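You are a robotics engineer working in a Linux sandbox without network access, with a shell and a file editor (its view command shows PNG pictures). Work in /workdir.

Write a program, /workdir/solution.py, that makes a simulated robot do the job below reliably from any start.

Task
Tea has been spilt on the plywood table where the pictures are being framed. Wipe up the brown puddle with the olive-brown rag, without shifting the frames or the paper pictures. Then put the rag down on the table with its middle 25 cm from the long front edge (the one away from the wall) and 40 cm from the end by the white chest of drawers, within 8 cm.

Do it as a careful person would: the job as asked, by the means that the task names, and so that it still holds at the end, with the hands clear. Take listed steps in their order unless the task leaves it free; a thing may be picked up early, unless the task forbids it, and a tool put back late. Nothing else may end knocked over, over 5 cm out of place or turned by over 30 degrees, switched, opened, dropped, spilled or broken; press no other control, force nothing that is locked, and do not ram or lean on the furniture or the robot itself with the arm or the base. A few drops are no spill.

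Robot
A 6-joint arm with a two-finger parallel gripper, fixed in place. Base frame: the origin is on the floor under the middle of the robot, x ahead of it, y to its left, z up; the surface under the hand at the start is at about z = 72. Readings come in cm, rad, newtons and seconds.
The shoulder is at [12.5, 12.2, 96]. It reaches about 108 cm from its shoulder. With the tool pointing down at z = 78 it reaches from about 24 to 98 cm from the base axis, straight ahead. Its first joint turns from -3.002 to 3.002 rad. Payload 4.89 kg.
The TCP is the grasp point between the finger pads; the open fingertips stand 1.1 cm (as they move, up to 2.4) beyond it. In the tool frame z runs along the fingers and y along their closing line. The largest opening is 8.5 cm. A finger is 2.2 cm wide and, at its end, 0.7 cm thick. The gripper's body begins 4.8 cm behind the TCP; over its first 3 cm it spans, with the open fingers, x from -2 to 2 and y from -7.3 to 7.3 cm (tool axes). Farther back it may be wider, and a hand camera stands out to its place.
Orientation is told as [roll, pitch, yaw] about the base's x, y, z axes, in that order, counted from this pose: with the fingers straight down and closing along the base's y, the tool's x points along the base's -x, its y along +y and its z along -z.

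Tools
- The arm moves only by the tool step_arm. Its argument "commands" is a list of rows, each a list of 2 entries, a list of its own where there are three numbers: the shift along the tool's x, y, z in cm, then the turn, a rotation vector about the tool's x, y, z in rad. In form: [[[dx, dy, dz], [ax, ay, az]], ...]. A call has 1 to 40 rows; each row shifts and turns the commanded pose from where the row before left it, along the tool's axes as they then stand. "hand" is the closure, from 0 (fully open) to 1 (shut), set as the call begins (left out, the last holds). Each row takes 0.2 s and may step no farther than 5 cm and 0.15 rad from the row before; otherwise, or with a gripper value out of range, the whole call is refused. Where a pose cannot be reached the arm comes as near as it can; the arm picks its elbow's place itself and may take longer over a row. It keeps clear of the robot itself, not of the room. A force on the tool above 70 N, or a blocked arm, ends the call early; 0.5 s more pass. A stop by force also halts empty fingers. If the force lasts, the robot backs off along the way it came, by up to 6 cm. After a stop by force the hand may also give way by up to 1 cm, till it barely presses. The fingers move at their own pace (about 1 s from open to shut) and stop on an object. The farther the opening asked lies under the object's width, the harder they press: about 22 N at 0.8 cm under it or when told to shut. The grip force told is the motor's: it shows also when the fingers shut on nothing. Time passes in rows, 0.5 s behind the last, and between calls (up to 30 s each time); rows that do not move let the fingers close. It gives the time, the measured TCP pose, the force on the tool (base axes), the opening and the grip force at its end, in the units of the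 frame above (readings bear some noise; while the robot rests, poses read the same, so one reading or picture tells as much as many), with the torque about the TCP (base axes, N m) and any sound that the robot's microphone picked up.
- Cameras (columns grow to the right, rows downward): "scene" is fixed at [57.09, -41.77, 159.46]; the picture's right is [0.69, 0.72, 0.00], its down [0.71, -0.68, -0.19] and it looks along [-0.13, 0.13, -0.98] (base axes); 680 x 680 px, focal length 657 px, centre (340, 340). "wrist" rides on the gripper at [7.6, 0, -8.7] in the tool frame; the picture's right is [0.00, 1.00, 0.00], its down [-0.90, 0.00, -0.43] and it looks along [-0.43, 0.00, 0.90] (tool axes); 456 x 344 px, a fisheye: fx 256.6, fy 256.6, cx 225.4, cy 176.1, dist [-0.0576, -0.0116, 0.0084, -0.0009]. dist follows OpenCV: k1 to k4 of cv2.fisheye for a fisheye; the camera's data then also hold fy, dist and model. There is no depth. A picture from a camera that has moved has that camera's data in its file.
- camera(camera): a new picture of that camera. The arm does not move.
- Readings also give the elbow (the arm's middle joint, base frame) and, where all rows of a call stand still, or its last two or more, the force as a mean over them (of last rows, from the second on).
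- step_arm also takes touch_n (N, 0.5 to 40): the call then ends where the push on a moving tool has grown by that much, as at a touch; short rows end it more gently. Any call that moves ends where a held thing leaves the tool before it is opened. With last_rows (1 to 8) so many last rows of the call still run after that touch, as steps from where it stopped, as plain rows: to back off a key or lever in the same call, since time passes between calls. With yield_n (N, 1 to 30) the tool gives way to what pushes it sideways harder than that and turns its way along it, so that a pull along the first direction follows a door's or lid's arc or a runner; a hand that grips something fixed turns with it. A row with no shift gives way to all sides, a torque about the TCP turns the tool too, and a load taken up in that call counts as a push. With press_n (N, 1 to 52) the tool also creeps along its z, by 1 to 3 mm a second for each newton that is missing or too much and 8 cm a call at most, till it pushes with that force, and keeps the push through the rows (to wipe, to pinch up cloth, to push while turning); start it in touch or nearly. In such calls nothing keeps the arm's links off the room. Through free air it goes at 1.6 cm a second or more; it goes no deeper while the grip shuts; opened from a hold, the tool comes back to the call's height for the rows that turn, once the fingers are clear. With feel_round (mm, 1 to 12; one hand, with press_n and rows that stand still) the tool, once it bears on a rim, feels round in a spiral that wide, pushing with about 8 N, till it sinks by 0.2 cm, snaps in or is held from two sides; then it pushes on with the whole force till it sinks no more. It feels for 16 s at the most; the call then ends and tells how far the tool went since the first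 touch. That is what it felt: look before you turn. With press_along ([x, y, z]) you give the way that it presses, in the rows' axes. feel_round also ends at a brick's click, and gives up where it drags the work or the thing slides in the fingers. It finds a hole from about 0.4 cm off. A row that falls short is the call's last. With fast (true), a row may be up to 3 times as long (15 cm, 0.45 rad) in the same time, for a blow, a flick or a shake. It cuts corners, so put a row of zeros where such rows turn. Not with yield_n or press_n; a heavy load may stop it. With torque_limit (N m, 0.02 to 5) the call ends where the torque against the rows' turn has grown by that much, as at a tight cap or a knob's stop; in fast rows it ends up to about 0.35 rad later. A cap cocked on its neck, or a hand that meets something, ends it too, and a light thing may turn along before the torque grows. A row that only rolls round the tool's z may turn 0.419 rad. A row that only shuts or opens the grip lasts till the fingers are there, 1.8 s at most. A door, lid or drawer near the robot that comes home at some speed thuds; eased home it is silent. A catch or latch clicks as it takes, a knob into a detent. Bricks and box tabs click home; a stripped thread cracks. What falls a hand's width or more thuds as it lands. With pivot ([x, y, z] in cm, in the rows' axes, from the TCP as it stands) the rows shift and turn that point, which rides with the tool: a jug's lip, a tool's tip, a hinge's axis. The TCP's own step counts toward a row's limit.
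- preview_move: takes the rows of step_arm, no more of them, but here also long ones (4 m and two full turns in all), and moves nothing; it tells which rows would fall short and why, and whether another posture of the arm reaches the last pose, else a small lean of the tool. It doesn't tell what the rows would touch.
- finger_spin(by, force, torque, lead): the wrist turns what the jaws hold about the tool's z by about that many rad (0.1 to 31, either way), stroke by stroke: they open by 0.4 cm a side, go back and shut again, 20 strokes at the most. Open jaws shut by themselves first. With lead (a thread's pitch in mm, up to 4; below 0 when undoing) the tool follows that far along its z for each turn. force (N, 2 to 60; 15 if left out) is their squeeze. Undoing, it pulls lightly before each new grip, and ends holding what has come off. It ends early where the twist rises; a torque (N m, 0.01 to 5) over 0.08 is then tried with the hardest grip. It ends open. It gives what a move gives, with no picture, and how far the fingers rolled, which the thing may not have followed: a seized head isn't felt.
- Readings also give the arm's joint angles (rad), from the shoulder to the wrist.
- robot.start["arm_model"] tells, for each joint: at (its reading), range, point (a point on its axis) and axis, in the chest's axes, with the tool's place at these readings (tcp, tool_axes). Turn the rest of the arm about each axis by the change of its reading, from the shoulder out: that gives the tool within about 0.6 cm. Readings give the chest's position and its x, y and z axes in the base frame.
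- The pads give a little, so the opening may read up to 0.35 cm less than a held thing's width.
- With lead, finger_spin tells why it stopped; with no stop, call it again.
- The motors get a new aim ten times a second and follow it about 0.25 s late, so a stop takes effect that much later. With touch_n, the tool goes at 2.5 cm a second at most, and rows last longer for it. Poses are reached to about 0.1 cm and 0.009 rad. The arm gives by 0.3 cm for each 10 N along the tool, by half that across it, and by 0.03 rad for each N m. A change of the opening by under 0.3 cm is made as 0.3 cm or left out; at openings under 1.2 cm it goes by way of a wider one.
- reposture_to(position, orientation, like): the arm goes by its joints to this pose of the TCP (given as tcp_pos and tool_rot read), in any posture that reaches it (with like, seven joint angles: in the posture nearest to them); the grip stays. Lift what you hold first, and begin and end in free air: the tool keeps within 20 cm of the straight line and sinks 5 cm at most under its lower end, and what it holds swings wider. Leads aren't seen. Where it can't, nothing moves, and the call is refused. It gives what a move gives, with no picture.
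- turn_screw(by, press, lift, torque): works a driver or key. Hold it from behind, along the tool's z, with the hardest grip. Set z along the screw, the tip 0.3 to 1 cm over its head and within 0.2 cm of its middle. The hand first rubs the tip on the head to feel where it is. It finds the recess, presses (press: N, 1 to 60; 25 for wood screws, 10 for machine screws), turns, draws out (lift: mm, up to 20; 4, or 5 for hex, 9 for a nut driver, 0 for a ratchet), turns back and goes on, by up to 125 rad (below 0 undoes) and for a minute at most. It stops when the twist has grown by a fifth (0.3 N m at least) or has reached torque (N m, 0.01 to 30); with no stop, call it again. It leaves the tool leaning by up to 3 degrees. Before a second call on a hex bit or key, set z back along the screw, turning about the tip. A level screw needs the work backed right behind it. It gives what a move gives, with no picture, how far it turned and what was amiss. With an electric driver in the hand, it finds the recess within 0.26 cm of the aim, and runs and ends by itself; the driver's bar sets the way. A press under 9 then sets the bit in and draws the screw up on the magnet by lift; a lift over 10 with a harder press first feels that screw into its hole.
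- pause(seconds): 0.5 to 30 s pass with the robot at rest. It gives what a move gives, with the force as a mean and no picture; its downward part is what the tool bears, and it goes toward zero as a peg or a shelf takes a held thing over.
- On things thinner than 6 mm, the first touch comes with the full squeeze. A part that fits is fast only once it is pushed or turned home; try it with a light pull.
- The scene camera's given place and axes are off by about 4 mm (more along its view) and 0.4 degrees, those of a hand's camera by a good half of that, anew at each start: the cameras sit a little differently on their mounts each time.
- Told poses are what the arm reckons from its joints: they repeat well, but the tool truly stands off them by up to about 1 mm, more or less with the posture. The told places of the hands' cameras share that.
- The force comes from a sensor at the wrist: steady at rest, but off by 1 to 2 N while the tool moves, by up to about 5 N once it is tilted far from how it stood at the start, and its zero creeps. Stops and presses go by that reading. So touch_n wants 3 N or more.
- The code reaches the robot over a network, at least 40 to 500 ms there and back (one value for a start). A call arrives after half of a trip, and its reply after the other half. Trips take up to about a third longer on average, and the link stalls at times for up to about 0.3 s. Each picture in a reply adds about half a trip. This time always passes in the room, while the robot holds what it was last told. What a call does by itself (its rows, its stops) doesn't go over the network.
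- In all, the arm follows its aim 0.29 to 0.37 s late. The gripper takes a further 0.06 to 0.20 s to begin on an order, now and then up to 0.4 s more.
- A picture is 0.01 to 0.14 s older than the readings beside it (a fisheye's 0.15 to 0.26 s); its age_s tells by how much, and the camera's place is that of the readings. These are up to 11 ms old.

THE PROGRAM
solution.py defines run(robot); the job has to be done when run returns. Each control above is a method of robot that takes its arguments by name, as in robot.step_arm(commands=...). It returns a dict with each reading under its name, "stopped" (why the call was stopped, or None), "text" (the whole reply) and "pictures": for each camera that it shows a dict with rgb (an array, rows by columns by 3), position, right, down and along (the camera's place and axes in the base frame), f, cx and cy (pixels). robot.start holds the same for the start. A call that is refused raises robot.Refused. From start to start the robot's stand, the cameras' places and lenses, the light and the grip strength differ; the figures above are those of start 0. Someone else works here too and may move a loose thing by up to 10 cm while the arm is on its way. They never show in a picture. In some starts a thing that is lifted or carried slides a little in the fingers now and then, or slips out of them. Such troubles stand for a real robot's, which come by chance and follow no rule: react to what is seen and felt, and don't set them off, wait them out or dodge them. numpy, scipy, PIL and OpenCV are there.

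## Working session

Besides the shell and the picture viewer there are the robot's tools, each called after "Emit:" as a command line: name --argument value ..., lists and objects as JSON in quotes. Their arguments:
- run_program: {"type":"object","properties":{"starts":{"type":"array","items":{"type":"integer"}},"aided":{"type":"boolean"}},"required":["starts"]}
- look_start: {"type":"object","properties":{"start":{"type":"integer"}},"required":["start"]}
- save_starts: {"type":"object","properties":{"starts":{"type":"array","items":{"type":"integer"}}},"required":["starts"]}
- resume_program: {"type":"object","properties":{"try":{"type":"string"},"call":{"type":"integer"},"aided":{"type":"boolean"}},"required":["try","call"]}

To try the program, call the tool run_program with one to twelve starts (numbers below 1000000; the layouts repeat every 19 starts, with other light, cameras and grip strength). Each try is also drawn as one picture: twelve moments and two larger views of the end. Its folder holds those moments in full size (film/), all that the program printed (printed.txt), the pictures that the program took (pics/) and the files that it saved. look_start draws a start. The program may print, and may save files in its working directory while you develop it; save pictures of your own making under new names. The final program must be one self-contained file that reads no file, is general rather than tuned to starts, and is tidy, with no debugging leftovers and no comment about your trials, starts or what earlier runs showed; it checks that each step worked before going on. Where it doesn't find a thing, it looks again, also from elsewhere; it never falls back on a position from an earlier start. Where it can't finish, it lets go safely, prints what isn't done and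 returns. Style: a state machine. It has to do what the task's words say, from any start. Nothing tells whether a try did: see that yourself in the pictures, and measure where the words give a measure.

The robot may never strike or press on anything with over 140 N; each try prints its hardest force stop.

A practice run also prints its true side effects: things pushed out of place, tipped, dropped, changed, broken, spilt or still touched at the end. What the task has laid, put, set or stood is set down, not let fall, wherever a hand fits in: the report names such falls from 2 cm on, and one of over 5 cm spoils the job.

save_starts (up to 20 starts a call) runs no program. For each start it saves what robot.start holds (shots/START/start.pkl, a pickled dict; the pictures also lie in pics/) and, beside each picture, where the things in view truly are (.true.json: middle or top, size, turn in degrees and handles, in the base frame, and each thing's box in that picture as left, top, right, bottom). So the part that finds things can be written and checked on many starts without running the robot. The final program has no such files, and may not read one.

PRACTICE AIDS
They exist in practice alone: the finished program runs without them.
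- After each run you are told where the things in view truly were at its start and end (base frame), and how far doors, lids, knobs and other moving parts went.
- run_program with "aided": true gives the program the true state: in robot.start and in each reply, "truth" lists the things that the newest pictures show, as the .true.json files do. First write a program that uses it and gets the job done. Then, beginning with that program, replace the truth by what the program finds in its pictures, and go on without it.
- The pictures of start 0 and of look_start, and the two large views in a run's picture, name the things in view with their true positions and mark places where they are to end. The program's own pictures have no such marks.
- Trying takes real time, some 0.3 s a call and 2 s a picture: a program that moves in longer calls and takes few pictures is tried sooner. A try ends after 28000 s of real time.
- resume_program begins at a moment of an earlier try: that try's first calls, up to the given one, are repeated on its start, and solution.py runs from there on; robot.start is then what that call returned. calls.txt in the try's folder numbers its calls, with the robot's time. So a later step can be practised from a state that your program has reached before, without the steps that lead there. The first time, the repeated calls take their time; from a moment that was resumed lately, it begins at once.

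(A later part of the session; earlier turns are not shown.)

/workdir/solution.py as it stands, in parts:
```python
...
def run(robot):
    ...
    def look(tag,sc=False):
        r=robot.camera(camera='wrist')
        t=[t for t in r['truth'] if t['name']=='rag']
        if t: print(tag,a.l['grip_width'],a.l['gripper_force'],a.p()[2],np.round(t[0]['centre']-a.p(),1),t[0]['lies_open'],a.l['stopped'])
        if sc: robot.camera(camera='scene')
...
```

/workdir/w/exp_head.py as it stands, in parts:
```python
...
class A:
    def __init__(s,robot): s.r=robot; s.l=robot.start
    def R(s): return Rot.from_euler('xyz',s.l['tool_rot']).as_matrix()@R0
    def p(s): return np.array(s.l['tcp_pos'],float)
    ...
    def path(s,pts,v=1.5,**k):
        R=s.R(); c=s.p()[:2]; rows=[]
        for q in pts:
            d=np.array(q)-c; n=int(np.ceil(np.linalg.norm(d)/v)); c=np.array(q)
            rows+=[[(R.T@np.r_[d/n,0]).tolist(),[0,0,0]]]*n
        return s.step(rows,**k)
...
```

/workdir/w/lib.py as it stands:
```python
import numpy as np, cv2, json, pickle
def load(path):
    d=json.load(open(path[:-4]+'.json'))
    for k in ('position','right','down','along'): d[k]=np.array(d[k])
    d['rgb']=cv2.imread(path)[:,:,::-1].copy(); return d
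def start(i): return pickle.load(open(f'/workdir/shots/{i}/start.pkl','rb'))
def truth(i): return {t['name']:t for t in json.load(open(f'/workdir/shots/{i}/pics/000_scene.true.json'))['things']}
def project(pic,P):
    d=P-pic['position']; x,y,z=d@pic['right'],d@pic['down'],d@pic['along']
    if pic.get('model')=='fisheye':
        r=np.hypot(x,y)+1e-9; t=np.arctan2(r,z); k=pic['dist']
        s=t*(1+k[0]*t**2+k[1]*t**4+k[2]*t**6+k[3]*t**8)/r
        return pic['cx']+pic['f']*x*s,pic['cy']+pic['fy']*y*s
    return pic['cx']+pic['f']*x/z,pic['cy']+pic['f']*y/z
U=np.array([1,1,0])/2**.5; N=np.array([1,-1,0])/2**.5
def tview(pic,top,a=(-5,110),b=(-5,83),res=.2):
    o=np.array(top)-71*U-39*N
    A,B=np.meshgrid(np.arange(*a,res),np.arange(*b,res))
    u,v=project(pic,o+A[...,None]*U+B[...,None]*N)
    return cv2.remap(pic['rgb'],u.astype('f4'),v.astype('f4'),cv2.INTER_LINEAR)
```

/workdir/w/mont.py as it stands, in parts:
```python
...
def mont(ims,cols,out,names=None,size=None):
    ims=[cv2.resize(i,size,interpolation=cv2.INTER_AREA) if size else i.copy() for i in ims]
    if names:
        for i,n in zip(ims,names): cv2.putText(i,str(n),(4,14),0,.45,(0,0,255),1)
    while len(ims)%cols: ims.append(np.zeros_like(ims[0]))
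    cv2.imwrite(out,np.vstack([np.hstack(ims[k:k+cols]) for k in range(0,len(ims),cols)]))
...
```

```bash
cd /workdir; python3 -c "
import sys; sys.path.insert(0,'w')
from lib import *
np.set_printoptions(precision=2,suppress=True)
reg={'wood1':((25,60),(3,25)),'wood2':((10,40),(32,55)),'floor':((50,100),(-15,-3)),'rag':((48,58),(36,50)),'tea':((67,71),(18,21)),'near':((62,78),(8,14)),'back':((92,110),(38,50))}
print(set((tuple(truth(i)['plywood table']['top']),truth(i)['plywood table']['yaw'],tuple(truth(i)['rag']['centre'])) for i in range(59) if 'rag' in truth(i)))
for c in ('scene','wrist'):
  D={k:[] for k in reg}; dd=[]
  for i in range(59):
    p=start(i)['pictures'][c]; top=truth(i)['plywood table']['top']; cur={}
    for k,(a,b) in reg.items():
        t=tview(p,top,a,b).reshape(-1,3).astype(float); ok=t.max(1)>35
        if ok.mean()<.8: continue
        L=np.log(np.median(t[ok],0)+1); cur[k]=np.array([np.exp(L[0]),L[0]-L[1],L[1]-L[2],L[0]-L[2]]); D[k].append(cur[k])
    if 'tea' in cur and 'near' in cur: dd.append(cur['tea']-cur['near'])
  D['tea-near']=dd
  for k in D: print(c,k,len(D[k]),*np.percentile(D[k],[0,10,90,100],axis=0))
print(set((start(i)['pictures']['wrist']['f'],start(i)['pictures']['scene'].get('model')) for i in range(59)))
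"
```

```text
{((75.7, -30.4, 72.0), -135.0, (66.1, -46.3, 72.2)), ((72.1, -33.9, 72.0), -135.0, (62.6, -49.9, 72.2)), ((79.2, -26.9, 72.0), -135.0, (69.6, -42.8, 72.2)), ((79.2, -33.9, 72.0), -135.0, (69.6, -49.9, 72.2))}
scene wood1 59 [68.    0.03  0.13  0.16] [92.8   0.08  0.39  0.48] [132.8    0.18   0.48   0.66] [149.     0.22   0.54   0.71]
scene wood2 34 [85.    0.09  0.33  0.5 ] [88.6   0.13  0.46  0.57] [123.5    0.19   0.55   0.74] [131.     0.21   0.58   0.78]
scene floor 27 [63.   -0.11 -0.13 -0.22] [105.2   -0.09  -0.11  -0.18] [142.    -0.    -0.03  -0.05] [157.     0.03   0.     0.03]
scene rag 59 [50.    0.03  0.48  0.56] [56.6   0.06  0.56  0.62] [82.    0.14  0.66  0.8 ] [92.    0.18  0.69  0.85]
scene tea 59 [74.   -0.33 -0.2  -0.53] [83.    0.22  0.71  0.94] [119.     0.31   0.83   1.1 ] [126.     0.33   0.9    1.2 ]
scene near 58 [112.     0.06   0.3    0.4 ] [122.7    0.1    0.36   0.47] [161.6    0.18   0.44   0.62] [173.     0.2    0.51   0.68]
scene back 11 [91.    0.06  0.1   0.19] [100.     0.07   0.17   0.24] [116.     0.15   0.25   0.39] [122.     0.17   0.26   0.4 ]
scene tea-near 58 [-64.    -0.45  -0.62  -1.07] [-46.3    0.1    0.34   0.46] [-33.7    0.14   0.39   0.51] [-31.     0.14   0.42   0.54]
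wrist wood1 39 [85.    0.06  0.36  0.43] [88.8   0.09  0.39  0.5 ] [128.6    0.16   0.5    0.65] [133.     0.2    0.53   0.73]
wrist wood2 21 [79.    0.09  0.41  0.52] [84.    0.1   0.43  0.53] [105.     0.16   0.52   0.67] [114.     0.17   0.55   0.69]
wrist floor 34 [97.   -0.11 -0.12 -0.23] [107.3   -0.09  -0.1   -0.19] [136.7   -0.02  -0.04  -0.08] [162.     0.01  -0.03  -0.03]
wrist rag 36 [47.    0.06  0.51  0.58] [51.5   0.07  0.54  0.6 ] [81.    0.13  0.64  0.76] [97.    0.16  0.72  0.82]
wrist tea 42 [75.    0.18  0.49  0.68] [82.1   0.24  0.68  0.94] [110.9    0.3    0.84   1.14] [140.     0.33   0.91   1.19]
wrist near 42 [112.     0.1    0.35   0.46] [117.7    0.11   0.37   0.49] [154.6    0.17   0.49   0.66] [184.     0.2    0.52   0.71]
wrist back 9 [89.    0.06  0.11  0.19] [89.    0.07  0.13  0.2 ] [116.2    0.12   0.19   0.32] [129.     0.14   0.21   0.32]
wrist tea-near 35 [-67.     0.08   0.19   0.3 ] [-47.     0.1    0.24   0.34] [-33.8    0.14   0.42   0.55] [-29.     0.14   0.47   0.6 ]
{(256.6, None)}
```

```bash
cd /workdir; cat > main.py <<'EOF'
"""Wipe the tea off the plywood table with the rag, then lay the rag at its place.

Lengths are in cm and positions in the base frame. Every picture is laid flat on the
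plane of the table top, where edges, tea and rag are measured.
"""
from functools import cached_property

import cv2
import numpy as np
from scipy import fft, ndimage
from scipy.spatial import cKDTree
from scipy.spatial.transform import Rotation

TABLE_Z = 72.0
GOAL_FROM_FRONT = 25.0
GOAL_FROM_END = 40.0
GOAL_TOLERANCE = 8.0
GOAL_AIM = 4.0              # a rag that lies farther off than this is laid again

# Heights of the TCP over the table.
SURVEY_HEIGHT = 33.0
HOVER_HEIGHT = 24.0
CLOSE_HEIGHT = 18.0
CARRY_HEIGHT = 13.0         # the rag hangs just clear of the top
APPROACH_HEIGHT = 6.0

TOUCH_N = 4.0
PINCH_N = 8.0
WIPE_N = 5.0
EMPTY_WIDTH = 0.06          # shut jaws that read less than this hold nothing

LANE_GAP = 3.0
WIPE_OVERRUN = 2.0
CLUTTER_GAP = 8.0           # room kept between the wiping fingers and frames or pictures
DRY_AREA = 0.4              # cm2 of tea colour that is put down to grain and noise

MAX_PINCHES = 12
MAX_WIPES = 4
MAX_PLACINGS = 4

CELL = 0.25
STILL = [[0.0, 0.0, 0.0], [0.0, 0.0, 0.0]]
TOOL_DOWN = np.diag([-1.0, 1.0, -1.0])


class Stuck(Exception):
    """The job cannot be carried on."""


class RagLost(Exception):
    """The rag is not between the fingers."""


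# ---------------------------------------------------------------- geometry

def unit(angle):
    return np.array([np.cos(angle), np.sin(angle)])


def distance(a, b):
    return float(np.linalg.norm(np.subtract(a, b)))


def near(points, others, gap):
    """Tell for each point whether one of the others lies within the gap."""
    if len(points) == 0 or len(others) == 0:
        return np.zeros(len(points), bool)
    return cKDTree(others).query(points, distance_upper_bound=gap)[0] < gap


def tool_axes(reading):
    return Rotation.from_euler("xyz", reading["tool_rot"]).as_matrix() @ TOOL_DOWN


def project(picture, points):
    """Give the pixels (column, row) of points, and their angles off the camera's axis."""
    rays = points - np.asarray(picture["position"])
    x, y, z = (rays @ np.asarray(picture[axis]) for axis in ("right", "down", "along"))
    side = np.hypot(x, y) + 1e-9
    angle = np.arctan2(side, z)
    if picture.get("model") == "fisheye":
        bend = sum(k * angle ** (2 * i + 2) for i, k in enumerate(picture["dist"]))
        scale = angle * (1 + bend) / side
    else:
        scale = 1 / np.maximum(z, 1.0)
    columns = picture["cx"] + picture["f"] * x * scale
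    rows = picture["cy"] + picture.get("fy", picture["f"]) * y * scale
    return np.stack([columns, rows], -1).astype(np.float32), angle


def gripper_outline(picture, reading):
    """Give the pixels that the fingers and the gripper's body cover."""
    half = reading["grip_width"] / 2
    tip = 2.6 - 1.2 * (half / 4.25) ** 2
    parts = [[(2.2, y, z) for y in (-7.5, 7.5) for z in (-8.0, -4.4)]]
    for sign in (-1, 1):
        finger = [(1.3, half - 0.2, tip), (1.3, half + 1.0, tip), (1.4, half + 1.7, tip - 2),
                  (1.5, half - 0.2, tip - 4.5), (1.5, half + 2.0, tip - 4.5)]
        links = [(1.8, half - 0.3, tip - 4), (1.8, half + 3.4, tip - 4.5),
                 (2.1, 0.0, -6.5), (2.1, 7.5, -6.5)]
        parts += [[(x, sign * y, z) for x, y, z in part] for part in (finger, links)]
    covered = np.zeros(picture["rgb"].shape[:2], np.uint8)
    for part in parts:
        corners = np.vstack([part, np.multiply(part, (-1, 1, 1))])
        samples = ((corners[:, None] + corners[None]) / 2).reshape(-1, 3)
        pixels, _ = project(picture, reading["tcp_pos"] + samples @ tool_axes(reading).T)
        cv2.fillConvexPoly(covered, cv2.convexHull(pixels.astype(np.int32)), 1)
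    return covered > 0


# ---------------------------------------------------------------- vision

def disc(radius):
    size = 2 * round(radius / CELL) + 1
    return cv2.getStructuringElement(cv2.MORPH_ELLIPSE, (size, size))


def grow(mask, radius):
    return cv2.dilate(mask.astype(np.uint8), disc(radius)) > 0


def shrink(mask, radius):
    return ~grow(~mask, radius)


def area(mask):
    return np.count_nonzero(mask) * CELL ** 2


def patches(mask, least_area):
    labels, _ = ndimage.label(mask)
    large = np.flatnonzero(np.bincount(labels.ravel()) * CELL ** 2 >= least_area)
    return [labels == label for label in large if label]


def smooth(values, mask, sigma):
    """Blur the values, using only those inside the mask."""
    weight = mask.astype(np.float32)
    total = cv2.GaussianBlur(values * weight, (0, 0), sigma / CELL)
    return total / np.maximum(cv2.GaussianBlur(weight, (0, 0), sigma / CELL), 1e-4)


class View:
    """One picture, laid flat on the plane of the table top."""

    HALF = 60

    def __init__(self, picture, reading):
        eye, along = np.asarray(picture["position"]), np.asarray(picture["along"])
        middle = eye + along * (TABLE_Z - eye[2]) / min(along[2], -0.3)
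        self.origin = np.round(middle[:2]) - self.HALF
        steps = np.arange(0, 2 * self.HALF, CELL)
        self.xy = self.origin + np.stack(np.meshgrid(steps, steps, indexing="ij"), -1)
        pixels, angle = project(picture, np.insert(self.xy, 2, TABLE_Z, axis=2))
        free = (~gripper_outline(picture, reading)).astype(np.float32)
        steep = np.linalg.norm(self.xy - eye[:2], axis=2) < 1.6 * (eye[2] - TABLE_Z)
        self.seen = (cv2.remap(free, pixels, None, cv2.INTER_LINEAR) > 0.99) & steep & (angle < 0.98)

        rgb = cv2.GaussianBlur(np.asarray(picture["rgb"], np.float32), (0, 0), 0.8)
        rgb = cv2.remap(rgb, pixels, None, cv2.INTER_LINEAR)
        red, green, blue = (np.log(smooth(rgb[..., i], self.seen, 0.18) + 2) for i in range(3))
        self.light, self.redness, self.warmth = red, red - green, red - blue
        # Plywood, tea and rag are warm; floor, walls, frames and robot are grey or blue.
        self.warm = self.seen & (self.warmth > 0.28)
        self.cold = grow(shrink(self.seen & (self.warmth < 0.2), 0.5), 0.5)

    def at(self, layer, points):
        """Read a layer at points; outside the view it reads zero."""
        index = ((points - self.origin) / CELL).T
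        return ndimage.map_coordinates(layer, index, order=0)

    def over_surroundings(self, layer):
        """Give the layer less its median over the plywood round about."""
        filled = np.where(self.warm, layer, np.median(layer[self.warm]))
        coarse = cv2.resize(filled, None, fx=1 / 8, fy=1 / 8, interpolation=cv2.INTER_AREA)
        return layer - cv2.resize(ndimage.median_filter(coarse, 11), layer.shape)

    def rim_step(self, layer, patch):
        """Give how much higher the layer is just inside the patch than just outside."""
        inside = shrink(patch, 0.25) & ~shrink(patch, 1.0)
        outside = grow(patch, 1.25) & ~grow(patch, 0.5) & shrink(self.warm, 0.5)
        inside &= grow(outside, 2.0)
        if min(area(inside), area(outside)) < 2:
            return 0.0
        return float(np.median(layer[inside]) - np.median(layer[outside]))

    @cached_property
    def tea(self):
        """Cells that are redder and less blue than the wood; shadows change neither."""
        if not self.warm.any():
            return self.warm
        return (shrink(self.warm, 0.75) & (self.over_surroundings(self.redness) > 0.06)
                & (self.over_surroundings(self.warmth) > 0.25))

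    @cached_property
    def puddle(self):
        """The largest tea-coloured patch with a sharp rim, or None."""
        found = [patch for patch in patches(grow(shrink(self.tea, 0.25), 0.25), 6)
                 if self.rim_step(self.warmth, patch) > 0.22
                 and self.rim_step(self.redness, patch) > 0.05
                 and -0.6 < self.rim_step(self.light, patch) < -0.08]
        return max(found, key=area, default=None)

    @cached_property
    def relief(self):
        """The lightness rebuilt from its sharp steps alone, which leaves soft shadows out."""
        usable = shrink(self.warm, 0.5)
        light = cv2.medianBlur(self.light, 5)
        slopes = np.gradient(cv2.GaussianBlur(light, (0, 0), 0.7))
        keep = np.clip((np.hypot(*slopes) / CELL - 0.08) / 0.06, 0, 1) * usable
        source = sum(np.gradient(slope * keep, axis=i) for i, slope in enumerate(slopes))
        waves = 2 - 2 * np.cos(np.pi * np.arange(len(light)) / len(light))
        damping = (CELL / 25.0) ** 2
        return fft.idctn(fft.dctn(source) / -(waves[:, None] + waves + damping))

    @cached_property
    def rag(self):
        """The largest dark olive patch with a sharp rim, or None."""
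        dark = grow(shrink((self.relief < -0.15) & shrink(self.warm, 0.5), 0.75), 0.75)
        dark = ndimage.binary_fill_holes(shrink(grow(dark, 1.0), 1.0))
        found = [patch for patch in patches(dark, 40)
                 if area(patch) < 1200
                 and self.rim_step(self.light, patch) < -0.22
                 and self.rim_step(self.redness, patch) < 0.03
                 and self.rim_step(self.warmth, patch) > -0.12]
        return max(found, key=area, default=None)

    def rag_middle(self):
        return self.xy[self.rag].mean(0)

    def rag_heart(self):
        """Give the point of the rag that has the most cloth round it."""
        cloth = cv2.GaussianBlur(self.rag.astype(np.float32), (0, 0), 5.0 / CELL) * self.rag
        return self.xy[cloth > 0.98 * cloth.max()].mean(0)

    def borders(self):
        """Give the points where the plywood ends, and the directions that lead onto it."""
        top = np.zeros_like(self.warm)
        for patch in patches(grow(shrink(self.warm, 1.5), 1.5), 300):
            top |= patch
        rim = top & ~shrink(top, CELL) & grow(self.cold, 1.25)
        slopes = np.gradient(smooth(top.astype(np.float32), self.seen, 1.0))
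        return self.xy[rim], np.arctan2(slopes[1], slopes[0])[rim], self.xy[top][::50]


def likeness(before, after, points):
    """Give the correlation of two views' lightness at those of the points that both show."""
    points = points[before.at(before.warm, points) & after.at(after.warm, points)]
    if len(points) < 100:
        return 0.0
    return np.corrcoef(before.at(before.light, points), after.at(after.light, points))[0, 1]


def find_edge(views, headings, least_length, outside=None):
    """Find the longest straight border with no plywood beyond it.

    The headings are the candidates for its inward normal; outside is a point that has to
    lie beyond it. Gives (heading, offset), with p . unit(heading) = offset, or None.
    """
    points, inward, wood = map(np.concatenate, zip(*(view.borders() for view in views)))
    best, best_length = None, least_length
    for heading in headings:
        facing = points[np.cos(inward - heading) > 0.95]
        if len(facing) < 20:
            continue
        depths = facing @ unit(heading)
        ordered = np.sort(depths)
        support = np.searchsorted(ordered, ordered + 1) - np.searchsorted(ordered, ordered - 1)
        offset = ordered[support.argmax()]
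        if np.mean(wood @ unit(heading) < offset - 3) > 0.02:
            continue
        if outside is not None and outside @ unit(heading) > offset:
            continue
        line = facing[abs(depths - offset) < 1.2]
        length = len(np.unique(np.round(line @ unit(heading + np.pi / 2))))
        if length > best_length:
            best, best_length = (heading, facing, line), length
    if best is None:
        return None
    heading, facing, line = best
    for _ in range(3):
        normal = np.linalg.eigh(np.cov(line.T))[1][:, 0]
        normal = normal * np.sign(normal @ unit(heading))
        line = facing[abs((facing - line.mean(0)) @ normal) < 1.2]
    return float(np.arctan2(normal[1], normal[0])), line.mean(0)
EOF
cat > w/t1.py <<'EOF'
import sys,time; sys.path[:0]=['w','.']
from lib import *; from mont import mont
import main as M
np.set_printoptions(precision=1,suppress=True)
E={k:[] for k in ('sr','wr','sp','wp','front','end')}
t0=time.time()
for i in range(59):
    s=start(i); T=truth(i); o=(np.array(T['plywood table']['top'])-72*U-40*N)[:2]
    tc=lambda p:np.array([(p-o)@U[:2],(p-o)@N[:2]])
    vs=[M.View(s['pictures'][c],s) for c in ('scene','wrist')]
    for c,v in zip('sw',vs):
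        E[c+'r'].append((i,*(tc(v.rag_middle())-[54,44.5]),M.area(v.rag)) if v.rag is not None else (i,np.nan,np.nan,0))
        E[c+'p'].append((i,*(tc(v.xy[v.puddle].mean(0))-[69.7,20.3]),M.area(v.puddle)) if v.puddle is not None else (i,np.nan,np.nan,0))
    f=M.find_edge(vs,np.radians(np.arange(0,360,1.)),30,np.zeros(2))
    E['front'].append((i,np.degrees(f[0])+45,tc(f[1])[1],0) if f else (i,np.nan,np.nan,0))
    e=f and M.find_edge(vs,f[0]+np.radians(np.arange(86,95)),15)
    E['end'].append((i,np.degrees(e[0])-45,tc(e[1])[0],0) if e else (i,np.nan,np.nan,0))
print(time.time()-t0)
for k,v in E.items():
    v=np.array(v); ok=~np.isnan(v[:,1]); d=np.hypot(v[:,1],v[:,2])
    print(k,'missing',v[~ok,0].astype(int),'median',np.median(v[ok,1:],0)); print('  bad',[tuple(np.round(x,1).tolist()) for x in v[ok&(d>(4 if k[1]=='r' else 1.5))]])
EOF
python3 w/t1.py
```

```text
11.778009414672852
sr missing [ 9 33 50] median [ -0.3  -0.2 373. ]
  bad []
wr missing [ 2  4  6  7  8  9 10 11 12 13 15 16 17 19 21 22 25 27 32 33 35 36 37 38
 39 41 42 43 44 46 47 49 50 51 53 54 55 57] median [ -1.   -1.3 217.2]
  bad [(3.0, -5.2, -1.0, 145.4), (5.0, -7.0, -2.8, 47.4), (18.0, -7.1, -0.1, 64.7), (23.0, 4.9, -7.7, 65.2), (24.0, -0.9, -4.1, 217.2), (26.0, -2.0, -8.5, 64.4), (28.0, -3.8, -6.8, 66.4), (30.0, -4.6, -7.0, 57.8), (34.0, 4.2, -5.2, 105.6), (40.0, -6.2, -1.8, 68.2), (52.0, -6.3, -0.2, 88.1)]
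sp missing [] median [ 0.1 -0.2 37.1]
  bad [(5.0, 2.7, 0.2, 10.1), (38.0, 1.5, -0.4, 37.9)]
wp missing [ 2  4  7  8 10 11 13 15 16 27 30 35 36 37 38 39 41 43 44 46 47 49 51 53
 54] median [ 0.  -0.1 34.9]
  bad [(17.0, -1.8, 1.3, 6.2), (24.0, -0.2, -1.6, 15.8), (25.0, -1.6, -1.4, 11.1), (33.0, -2.3, 1.5, 6.9), (50.0, -1.2, -0.9, 12.2)]
front missing [] median [-0.1  0.2  0. ]
  bad []
end missing [ 0  1  2  5  6  9 12 14 16 17 18 20 21 22 23 24 26 27 28 29 31 32 33 34
 40 42 43 45 48 50 52 55 58] median [0.  0.1 0. ]
  bad [(30.0, -1.7, 1.1, 0.0), (38.0, 0.3, 1.6, 0.0), (46.0, 3.0, 0.2, 0.0)]
```

```bash
cd /workdir; cat > w/show.py <<'EOF'
import sys; sys.path[:0]=['/workdir/w','/workdir']
from lib import *; from mont import mont
import main as M
def overlay(pic,v,relief=False):
    im=np.clip(pic['rgb'][:,:,::-1]*1.3,0,255).astype('u1').copy()
    for m,c in ((v.seen,(255,0,0)),(v.rag,(0,255,0)),(v.tea,(0,255,255)),(v.puddle,(0,0,255))):
        if m is None: continue
        for k in cv2.findContours(m.astype('u1'),cv2.RETR_LIST,cv2.CHAIN_APPROX_NONE)[0]:
            k=k[:,0]; px,_=M.project(pic,np.insert(v.xy[k[:,1],k[:,0]],2,72,axis=1))
            cv2.polylines(im,[np.round(px).astype('i4')],True,c,1)
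    return im
def rel(v): return cv2.cvtColor(np.clip(128+v.relief*300,0,255).astype('u1'),cv2.COLOR_GRAY2BGR)
def fake(pic,w):
    r=pic['right']; yaw=np.arctan2(r[1],r[0])-np.pi/2
    return {'tool_rot':[0,0,yaw],'grip_width':w,'tcp_pos':pic['position']+np.r_[7.5*M.unit(yaw)+.12*r[:2],-8.6]}
EOF
python3 - <<'EOF'
import sys,glob; sys.path[:0]=['w']
from show import *
ims=[];nm=[]
L=[(f'runs/003_start0/pics/{k}_wrist.png',w) for k,w in [('003',0),('007',8.5),('015',8.5),('020',8.5),('023',8.5),('055',.7),('067',8.5),('071',8.5)]]
for i in (1,3,4,6):
    f=sorted(glob.glob(f'runs/004_start{i}/pics/*wrist.png')); L+=[(f[4],.35),(f[6],8.5)]
for f,w in L:
    p=load(f); v=M.View(p,fake(p,w)); ims.append(overlay(p,v)); nm.append(f[5:])
for i,c in ((9,'scene'),(33,'scene')):
    s=start(i); v=M.View(s['pictures'][c],s); ims+=[overlay(s['pictures'][c],v),rel(v)]; nm+=[i,i]
mont(ims,5,'w/a.png',nm,(342,258))
EOF
```

```text
(no output)
```

View /workdir/w/a.png

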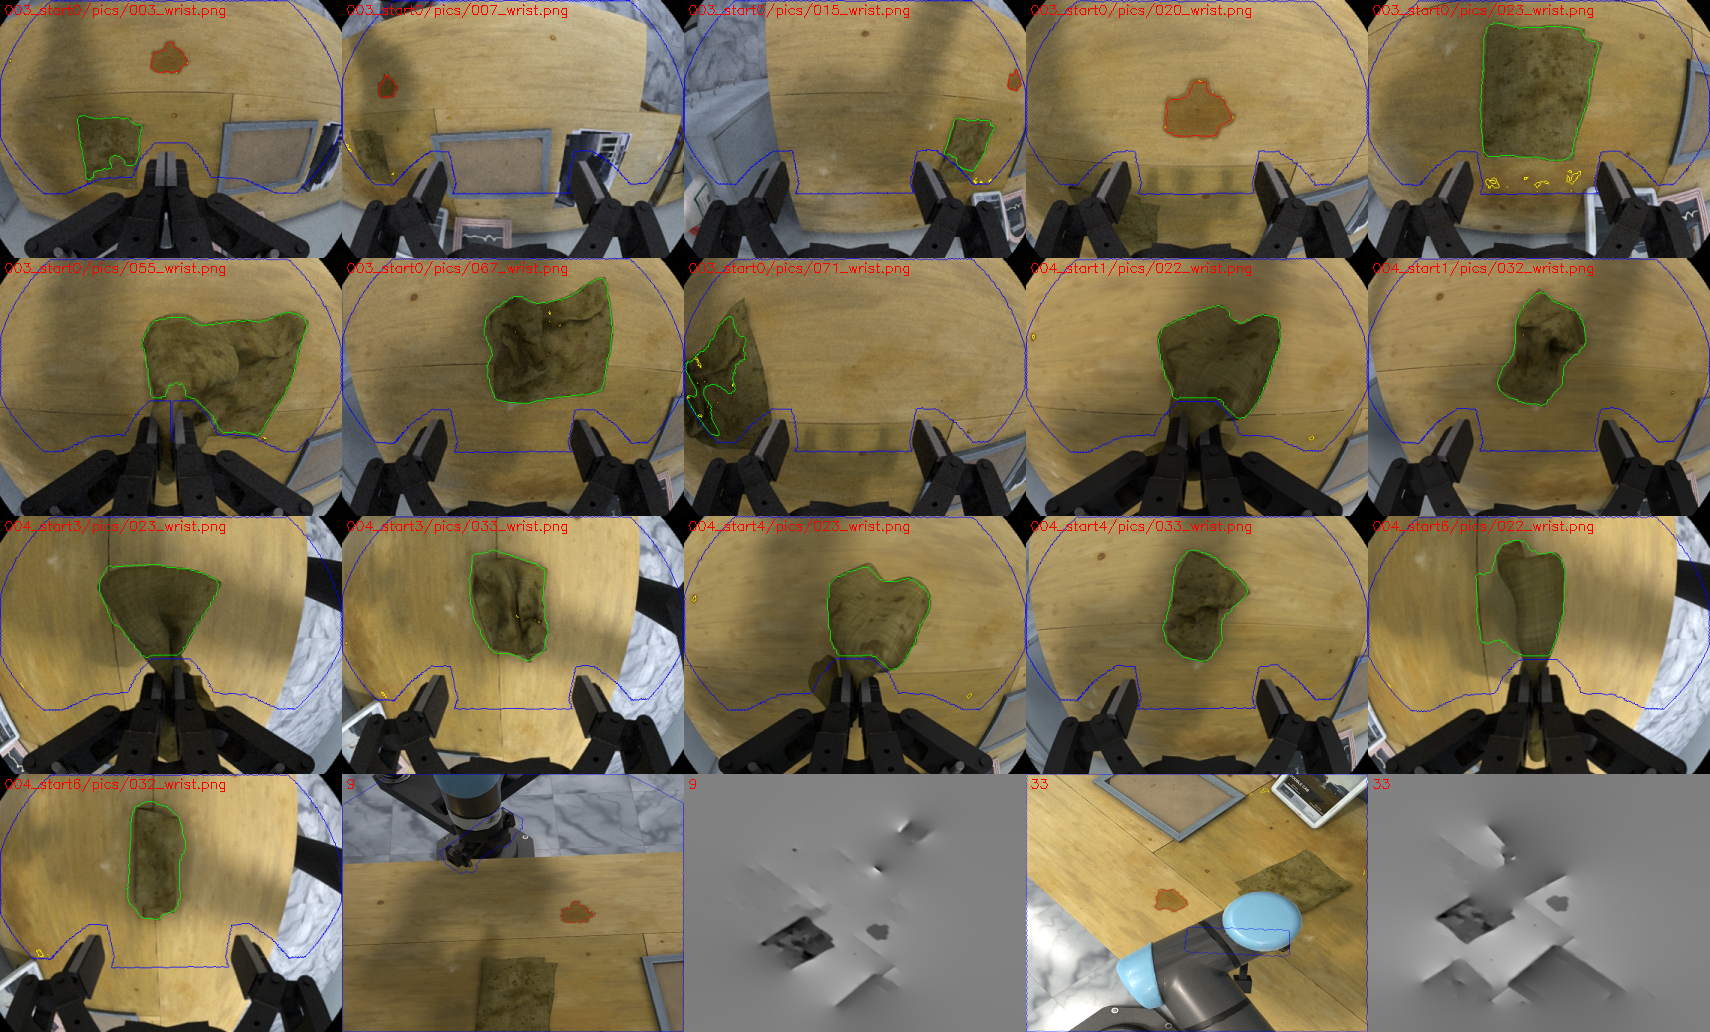

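```bash
cd /workdir; python3 - <<'EOF'
s=open('main.py').read()
s=s.replace("from scipy import fft, ndimage\n","from scipy import ndimage, sparse\nfrom scipy.sparse.linalg import spsolve\n")
a=s.index("        usable = shrink(self.warm, 0.5)\n"); b=s.index("    @cached_property\n    def rag(self)")
s=s[:a]+'''        light = cv2.medianBlur(self.light, 5)[::2, ::2]
        usable = shrink(self.warm, 0.75)[::2, ::2].ravel()
        if not usable.any():
            return np.zeros_like(self.light)
        size, cell = len(light), 2 * CELL
        slope = np.hypot(*np.gradient(light, cell)).ravel()
        step = sparse.eye(size - 1, size, 1) - sparse.eye(size - 1, size)
        steps = sparse.vstack([sparse.kron(step, sparse.eye(size)),
                               sparse.kron(sparse.eye(size), step)]).tocsr()
        steps = steps[abs(steps) @ usable == 2]
        sharp = (steps @ light.ravel()) * np.clip((abs(steps) @ slope / 2 - 0.08) / 0.06, 0, 1)
        steps = steps[:, usable]
        fading = sparse.eye(steps.shape[1]) * (cell / 20.0) ** 2
        relief = np.zeros(size * size)
        relief[usable] = spsolve((steps.T @ steps + fading).tocsc(), steps.T @ sharp)
        return cv2.resize(relief.reshape(size, size), self.light.shape)

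'''+s[b:]
s=s.replace("tip = 2.6 - 1.2 *","tip = 2.4 - 1.3 *").replace("for y in (-7.5, 7.5) for z in (-8.0, -4.4)","for y in (-3.5, 3.5) for z in (-8.0, -4.8)")
s=s.replace("""    lie beyond it. Gives (heading, offset), with p . unit(heading) = offset, or None.""","""    lie beyond it. Gives that normal's heading and a point of the border, or None.""")
s+='''

class Table:
    """The table as seen from its front edge: 'inward' leads to the wall, 'along' to the left.

    The chest of drawers stands at the right-hand end.
    """

    def __init__(self, heading, edge_point):
        self.heading = heading
        self.inward = unit(heading)
        self.along = unit(heading + np.pi / 2)
        self.foot = self.inward * (edge_point @ self.inward)

    def point(self, along, inward):
        """Give a place, counted from the point of the front edge that faces the robot."""
        return self.foot + along * self.along + inward * self.inward


def lanes(cells, ahead, aside):
    """Give the corners of a to-and-fro path over the cells, with its lanes along 'ahead'."""
    ends = [(cells @ ahead).min() - WIPE_OVERRUN, (cells @ ahead).max() + WIPE_OVERRUN]
    low, high = (cells @ aside).min(), (cells @ aside).max()
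    corners = []
    for offset in np.linspace(low, high, 1 + max(1, int(np.ceil((high - low) / LANE_GAP)))):
        corners += [end * ahead + offset * aside for end in ends]
        ends.reverse()
    return corners


def keep_off(point, home, clutter):
    """Draw the point toward home until it is clear of the clutter."""
    way = np.linspace(point, home, 12)
    clear = ~near(way, clutter, CLUTTER_GAP)
    return way[clear.argmax()] if clear.any() else home


# ---------------------------------------------------------------- motion

class Arm:
    """Moves of the downward-pointing gripper, given in the base frame."""

    def __init__(self, robot):
        self.robot = robot
        self.reading = robot.start
        self.holding = False

    @property
    def xy(self):
        return np.array(self.reading["tcp_pos"][:2], float)

    @property
    def height(self):
        return self.reading["tcp_pos"][2] - TABLE_Z

    def check_hold(self):
        if self.holding and self.reading["grip_width"] < EMPTY_WIDTH:
            raise RagLost

    def send(self, rows, **options):
        """Run the rows; give False if they were stopped."""
        for first in range(0, len(rows), 40):
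            self.reading = self.robot.step_arm(commands=rows[first:first + 40], **options)
            self.check_hold()
            if self.reading["stopped"]:
                return False
        return True

    def rows(self, shift, stride, yaw=None):
        """Cut a straight shift, and a turn to the given yaw, into rows."""
        axes = tool_axes(self.reading)
        aim = axes if yaw is None else Rotation.from_euler("z", yaw).as_matrix() @ TOOL_DOWN
        turn = Rotation.from_matrix(axes.T @ aim).as_rotvec()
        count = int(np.ceil(max(np.linalg.norm(shift) / stride, np.linalg.norm(turn) / 0.14, 1)))
        rows = []
        for _ in range(count):
            rows.append([(axes.T @ shift / count).tolist(), (turn / count).tolist()])
            axes = axes @ Rotation.from_rotvec(turn / count).as_matrix()
        return rows

    def reach(self, xy, height, yaw=None):
        """Go straight to a place; tell whether the hand got there."""
        for _ in range(2):
            shift = np.append(xy - self.xy, height - self.height)
            self.send(self.rows(shift, 2.0 if self.holding else 3.5, yaw) + [STILL])
            if distance(xy, self.xy) < 1.5 and abs(height - self.height) < 1.5:
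                return True
            if self.reading["stopped"] and not self.holding:
                break
        return False

    def move(self, xy, height, yaw=None):
        if not self.reach(xy, height, yaw):
            raise Stuck(f"the hand cannot get to {np.round(xy)}: {self.reading['stopped']}")

    def rise(self, height):
        if self.height < height - 1:
            self.move(self.xy, height)

    def touch_down(self):
        """Sink until the fingers, or the rag in them, bear on the table."""
        self.move(self.xy, APPROACH_HEIGHT)
        for _ in range(3):
            rows = self.rows(np.array([0, 0, -1.0 - self.height]), 0.5)
            if not self.send(rows, touch_n=TOUCH_N) and self.height < APPROACH_HEIGHT - 1:
                return
        raise Stuck("the table top is not felt under the hand")

    def pinch(self):
        """Press the open fingers on the cloth and gather it between them."""
        self.send([STILL] * 5, press_n=PINCH_N)
        self.send([STILL] * 6, press_n=PINCH_N, hand=1)
        self.holding = True
        self.check_hold()

    def rub(self, corners):
        """Follow the corners, pressing on the table; tell whether the path was finished."""
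        rows = []
        for shift in np.diff([self.xy, *corners], axis=0):
            rows += self.rows(np.append(shift, 0), 1.5)
        return self.send([STILL] * 3 + rows, press_n=WIPE_N)

    def open(self):
        self.holding = False
        for _ in range(2):
            self.send([STILL] * 5, hand=0)
            if self.reading["grip_width"] > 7:
                return
        raise Stuck("the fingers do not open")

    def look(self, camera="wrist"):
        self.reading = self.robot.camera(camera=camera)
        self.check_hold()
        return View(self.reading["pictures"][camera], self.reading)


# ---------------------------------------------------------------- the job

class Job:
    """The state machine: each state is a method that returns the next one, or None."""

    def __init__(self, robot):
        self.robot = robot
        self.arm = Arm(robot)
        self.views = [View(picture, robot.start) for picture in robot.start["pictures"].values()]
        self.table = None
        self.goal = None
        self.spill = None           # cells of the puddle as it was found
        self.wet = None             # cells that are still to be wiped
        self.knots = None           # tea-coloured marks of the wood itself
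        self.rag_view = None
        self.wiped = self.placed = False
        self.pinches = self.wipes = self.placings = 0

    def run(self):
        state = self.find_front_edge
        while state:
            try:
                state = state()
            except RagLost:
                state = self.recover
            except (Stuck, self.robot.Refused) as trouble:
                print(f"Stopping: {trouble}")
                state = self.give_up

    # Helpers

    def look_from(self, xy, height, yaw=None):
        """Take a wrist picture from above a place, or from as near as the arm comes."""
        self.arm.rise(min(height, CARRY_HEIGHT))
        if not self.arm.reach(xy, height, self.table.heading if yaw is None else yaw):
            print(f"Looking from {np.round(self.arm.xy)}, short of {np.round(xy)}.")
        return self.arm.look()

    def survey(self):
        """Yield wrist views from several places over the table."""
        for along, inward in ((15, 28), (40, 25), (-5, 30), (20, 42), (20, 12)):
            yield self.look_from(self.table.point(along, inward), SURVEY_HEIGHT)

    def fit_front_edge(self):
        edge = find_edge(self.views, np.radians(np.arange(-180, 180)), 30, outside=np.zeros(2))
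        if edge:
            self.table = Table(*edge)
        return edge is not None

    def centre_on_rag(self, view):
        """Go over the rag that a view shows; give a view from right above it, or None."""
        for _ in range(4):
            if view.rag is None or not 2 < (view.rag_heart() - self.table.foot) @ self.table.inward:
                return None
            view = self.look_from(view.rag_heart(), HOVER_HEIGHT)
            if view.rag is not None and distance(view.rag_heart(), self.arm.xy) < 3:
                return view
        return None

    def tea_left(self, views):
        """Give the tea near the spill in the first view that shows the place, else None."""
        for view in views:
            bare = shrink(view.warm, 0.75)
            if view.rag is not None:
                bare &= ~grow(view.rag, 1.0)
            if view.at(bare, self.spill).mean() > 0.97:
                cells = view.xy[grow(shrink(view.tea, CELL), CELL) & bare]
                return cells[near(cells, self.spill, 7.0) & ~near(cells, self.knots, 1.5)]
        return None

    def judge_wipe(self, cells):
        self.wiped = len(cells) * CELL ** 2 < DRY_AREA
        if not self.wiped:
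            self.wet = cells

    # States

    def find_front_edge(self):
        if self.arm.reading["grip_width"] < 7:
            self.arm.open()
        outward = np.arctan2(self.arm.xy[1], self.arm.xy[0])
        if self.fit_front_edge():
            return self.find_goal
        for radius, turn in ((42, 0.0), (50, 1.2), (50, -1.2)):
            self.views.append(self.look_from(radius * unit(outward), SURVEY_HEIGHT, outward + turn))
            if self.fit_front_edge():
                return self.find_goal
        raise Stuck("the table's front edge is not found")

    def find_goal(self):
        for along, inward in ((-5, 12), (-18, 18), (-35, 15)):
            self.views.append(self.look_from(self.table.point(along, inward), SURVEY_HEIGHT))
            self.fit_front_edge()
            end = find_edge(self.views, self.table.heading + np.radians(np.arange(87, 94)), 25)
            if end:
                self.goal = self.table.point(end[1] @ self.table.along + GOAL_FROM_END, GOAL_FROM_FRONT)
                return self.find_puddle
        raise Stuck("the table's end by the chest of drawers is not found")

    def find_puddle(self):
        for hint in chain(self.views, self.survey()):
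            if hint.puddle is None:
                continue
            view = self.look_from(hint.xy[hint.puddle].mean(0), CLOSE_HEIGHT)
            if view.puddle is not None:
                splashed = grow(view.puddle, 4.0)
                self.spill = view.xy[view.puddle]
                self.wet = view.xy[grow(shrink(view.tea, CELL), CELL) & splashed]
                self.knots = view.xy[view.tea & ~splashed]
                return self.find_rag
        raise Stuck("the puddle is not found")

    def find_rag(self):
        for hint in chain(map(self.arm.look, ("scene", "wrist")), self.survey()):
            self.rag_view = self.centre_on_rag(hint)
            if self.rag_view:
                return self.pick_up
        raise Stuck("the rag is not found")

    def pick_up(self):
        if self.pinches == MAX_PINCHES:
            raise Stuck("the rag cannot be kept in the fingers")
        self.pinches += 1
        view = self.rag_view
        self.arm.move(view.rag_heart(), APPROACH_HEIGHT, self.table.heading)
        self.arm.touch_down()
        if likeness(view, self.arm.look(), view.xy[grow(view.rag, 3.0)]) < 0.5:
            print("The rag has moved; looking for it again.")
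            self.arm.rise(HOVER_HEIGHT)
            return self.find_rag
        self.placed = False
        self.arm.pinch()
        self.arm.rise(CARRY_HEIGHT)
        return self.put_down if self.wiped or self.wipes == MAX_WIPES else self.wipe

    def wipe(self):
        middle = self.wet.mean(0)
        view = self.look_from(middle, CARRY_HEIGHT)
        clutter = view.xy[view.cold]
        self.arm.move(middle, APPROACH_HEIGHT)
        self.arm.touch_down()
        for ahead, aside in permutations((self.table.along, self.table.inward)):
            corners = [keep_off(corner, middle, clutter) for corner in lanes(self.wet, ahead, aside)]
            if not self.arm.rub(corners + [middle]):
                break
        self.wipes += 1
        self.arm.rise(CARRY_HEIGHT)
        return self.check_wipe

    def check_wipe(self):
        def views():
            for along, inward in ((-20, 0), (-28, 3), (-18, 12), (0, 20)):
                place = self.spill.mean(0) + along * self.table.along + inward * self.table.inward
                yield self.look_from(place, CARRY_HEIGHT)
                yield self.arm.look("scene")

        cells = self.tea_left(views())
        if cells is None:
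            return self.put_down        # the empty hand will get a free look
        self.judge_wipe(cells)
        return self.put_down if self.wiped or self.wipes == MAX_WIPES else self.wipe

    def put_down(self):
        self.arm.move(self.goal, CARRY_HEIGHT, self.table.heading)
        self.arm.touch_down()
        self.arm.open()
        self.placings += 1
        self.arm.rise(HOVER_HEIGHT)
        return self.check_result

    def check_result(self):
        def views():
            yield self.look_from(self.spill.mean(0), CLOSE_HEIGHT)
            yield self.look_from(self.spill.mean(0) + 10 * self.table.along, HOVER_HEIGHT)

        cells = self.tea_left(views())
        if cells is not None:
            self.judge_wipe(cells)
        view = self.look_from(self.goal, HOVER_HEIGHT)
        miss = np.inf if view.rag is None else distance(view.rag_middle(), self.goal)
        self.placed = miss < GOAL_TOLERANCE
        wipe_more = not self.wiped and self.wipes < MAX_WIPES
        if (wipe_more or miss > GOAL_AIM) and self.placings < MAX_PLACINGS:
            return self.find_rag
        return self.report

    def recover(self):
        print("The rag is not in the fingers; taking it again.")
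        self.arm.holding = False
        self.arm.rise(APPROACH_HEIGHT)
        self.arm.open()
        self.arm.rise(HOVER_HEIGHT)
        return self.find_rag

    def give_up(self):
        if self.arm.holding:
            with suppress(Stuck, RagLost, self.robot.Refused):
                self.arm.touch_down()
        with suppress(Stuck, self.robot.Refused):
            self.arm.open()
            self.arm.rise(HOVER_HEIGHT)
        return self.report

    def report(self):
        print("The tea is wiped up." if self.wiped else "Not done: the tea is not seen to be wiped up.")
        print("The rag lies at its place." if self.placed else "Not done: the rag is not seen at its place.")


def run(robot):
    Job(robot).run()
'''
s=s.replace("from functools import cached_property\n","from contextlib import suppress\nfrom functools import cached_property\nfrom itertools import chain, permutations\n")
open('main.py','w').write(s)
EOF
python3 w/t1.py | cut -c1-400 | head -6
cat > w/dev_tail.py <<'EOF'


# ---- development logging
import pickle as _pk
_LOG=[]; _T=[]
def _say(*a): _T.append(' '.join(str(x) for x in a))
class _Proxy:
    def __init__(s,r): s.r=r; s.start=r.start; s.Refused=r.Refused
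    def step_arm(s,**k):
        o=s.r.step_arm(**k); _say('   step',len(k['commands']),{a:b for a,b in k.items() if a!='commands'},o['clock'],o['tcp_pos'],o['wrist_force'],o['grip_width'],o['gripper_force'],(o['stopped'] or '')[:90],[l for l in o['text'].split('\n') if 'sound' in l or 'heard' in l] or ''); return o
    def camera(s,**k):
        o=s.r.camera(**k); _LOG.append({a:b for a,b in o.items()}); _say('   pic',len(_LOG)-1,k['camera'],[(t['centre'],t['lies_open']) for t in o.get('truth',[]) if t['name']=='rag']); return o
def _wrap(cls,name,f):
    g=getattr(cls,name)
    def h(self,*a,**k):
        if f is None: _say(name,self.arm.reading['clock'])
        r=g(self,*a,**k)
        if f: _say(' ',name,f(self,r))
        return r
    setattr(cls,name,h)
for _n in 'find_front_edge find_goal find_puddle find_rag pick_up wipe check_wipe put_down check_result recover give_up report'.split(): _wrap(Job,_n,None)
_wrap(Job,'tea_left',lambda s,r:None if r is None else len(r)*CELL**2)
_wrap(Job,'find_goal',lambda s,r:(np.round(s.goal,1),np.degrees(s.table.heading).round(1)))
_wrap(Job,'find_puddle',lambda s,r:(np.round(s.spill.mean(0),1),len(s.spill)/16,len(s.wet)/16))
_wrap(Job,'centre_on_rag',lambda s,r:r and (r.rag_middle().round(1),r.rag_heart().round(1),area(r.rag)))
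_lk=likeness
def likeness(*a):
    r=_lk(*a); _say('  likeness',np.round(r,2)); return r
def run(robot):
    try: Job(_Proxy(robot)).run()
    finally:
        open('log.txt','w').write('\n'.join(_T)+'\n'); _pk.dump(_LOG,open('log.pkl','wb'))
EOF
cat main.py w/dev_tail.py > solution.py
python3 - <<'EOF'
import sys,glob; sys.path[:0]=['w']
from show import *
r='runs/003_start0/pics/'
a=load(r+'023_wrist.png'); b=load(r+'027_wrist.png')
va=M.View(a,fake(a,8.5))
for d in (0,1,2,3,5,8):
  o=[]
  for dirn in (U,N,-U,-N):
    c=dict(b); c['position']=b['position']+d*dirn; vb=M.View(c,fake(c,6.8)); o.append(round(M.likeness(va,vb,va.xy[M.grow(va.rag,3)]),2))
  print(d,np.array(o))
EOF
```

```text
19.62252426147461
sr missing [] median [ -0.1  -0.3 370.2]
  bad []
wr missing [ 0  2  6  9 10 11 12 13 15 16 17 32 35 36 39 41 43 44 47 51 53 54] median [ -0.3  -2.7 174.3]
  bad [(3.0, -3.4, -2.3, 174.3), (4.0, -4.3, -7.7, 46.9), (5.0, -7.1, -1.8, 60.3), (7.0, -2.0, -3.7, 196.8), (8.0, -2.7, -4.7, 144.2), (18.0, -7.1, -0.0, 74.9), (22.0, 6.3, -6.7, 48.8), (23.0, 4.8, -7.9, 72.6), (25.0, -5.1, -7.5, 49.4), (26.0, -0.3, -7.0, 108.8), (28.0, -2.2, -4.6, 134.4), (33.0, 3.1, -5.1, 142.8), (34.0, 3.7, -5.5, 123.5), (37.0, 0.8, -6.1, 133.3), (38.0, -0.5, -4.4, 190.4), (40.
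sp missing [] median [ 0.1 -0.2 37.1]
0 [0.92 0.92 0.92 0.92]
1 [0.78 0.84 0.86 0.88]
2 [0.59 0.78 0.78 0.82]
3 [0.38 0.69 0.71 0.78]
5 [0.04 0.54 0.64 0.73]
8 [-0.16  0.54  0.48  0.71]
```

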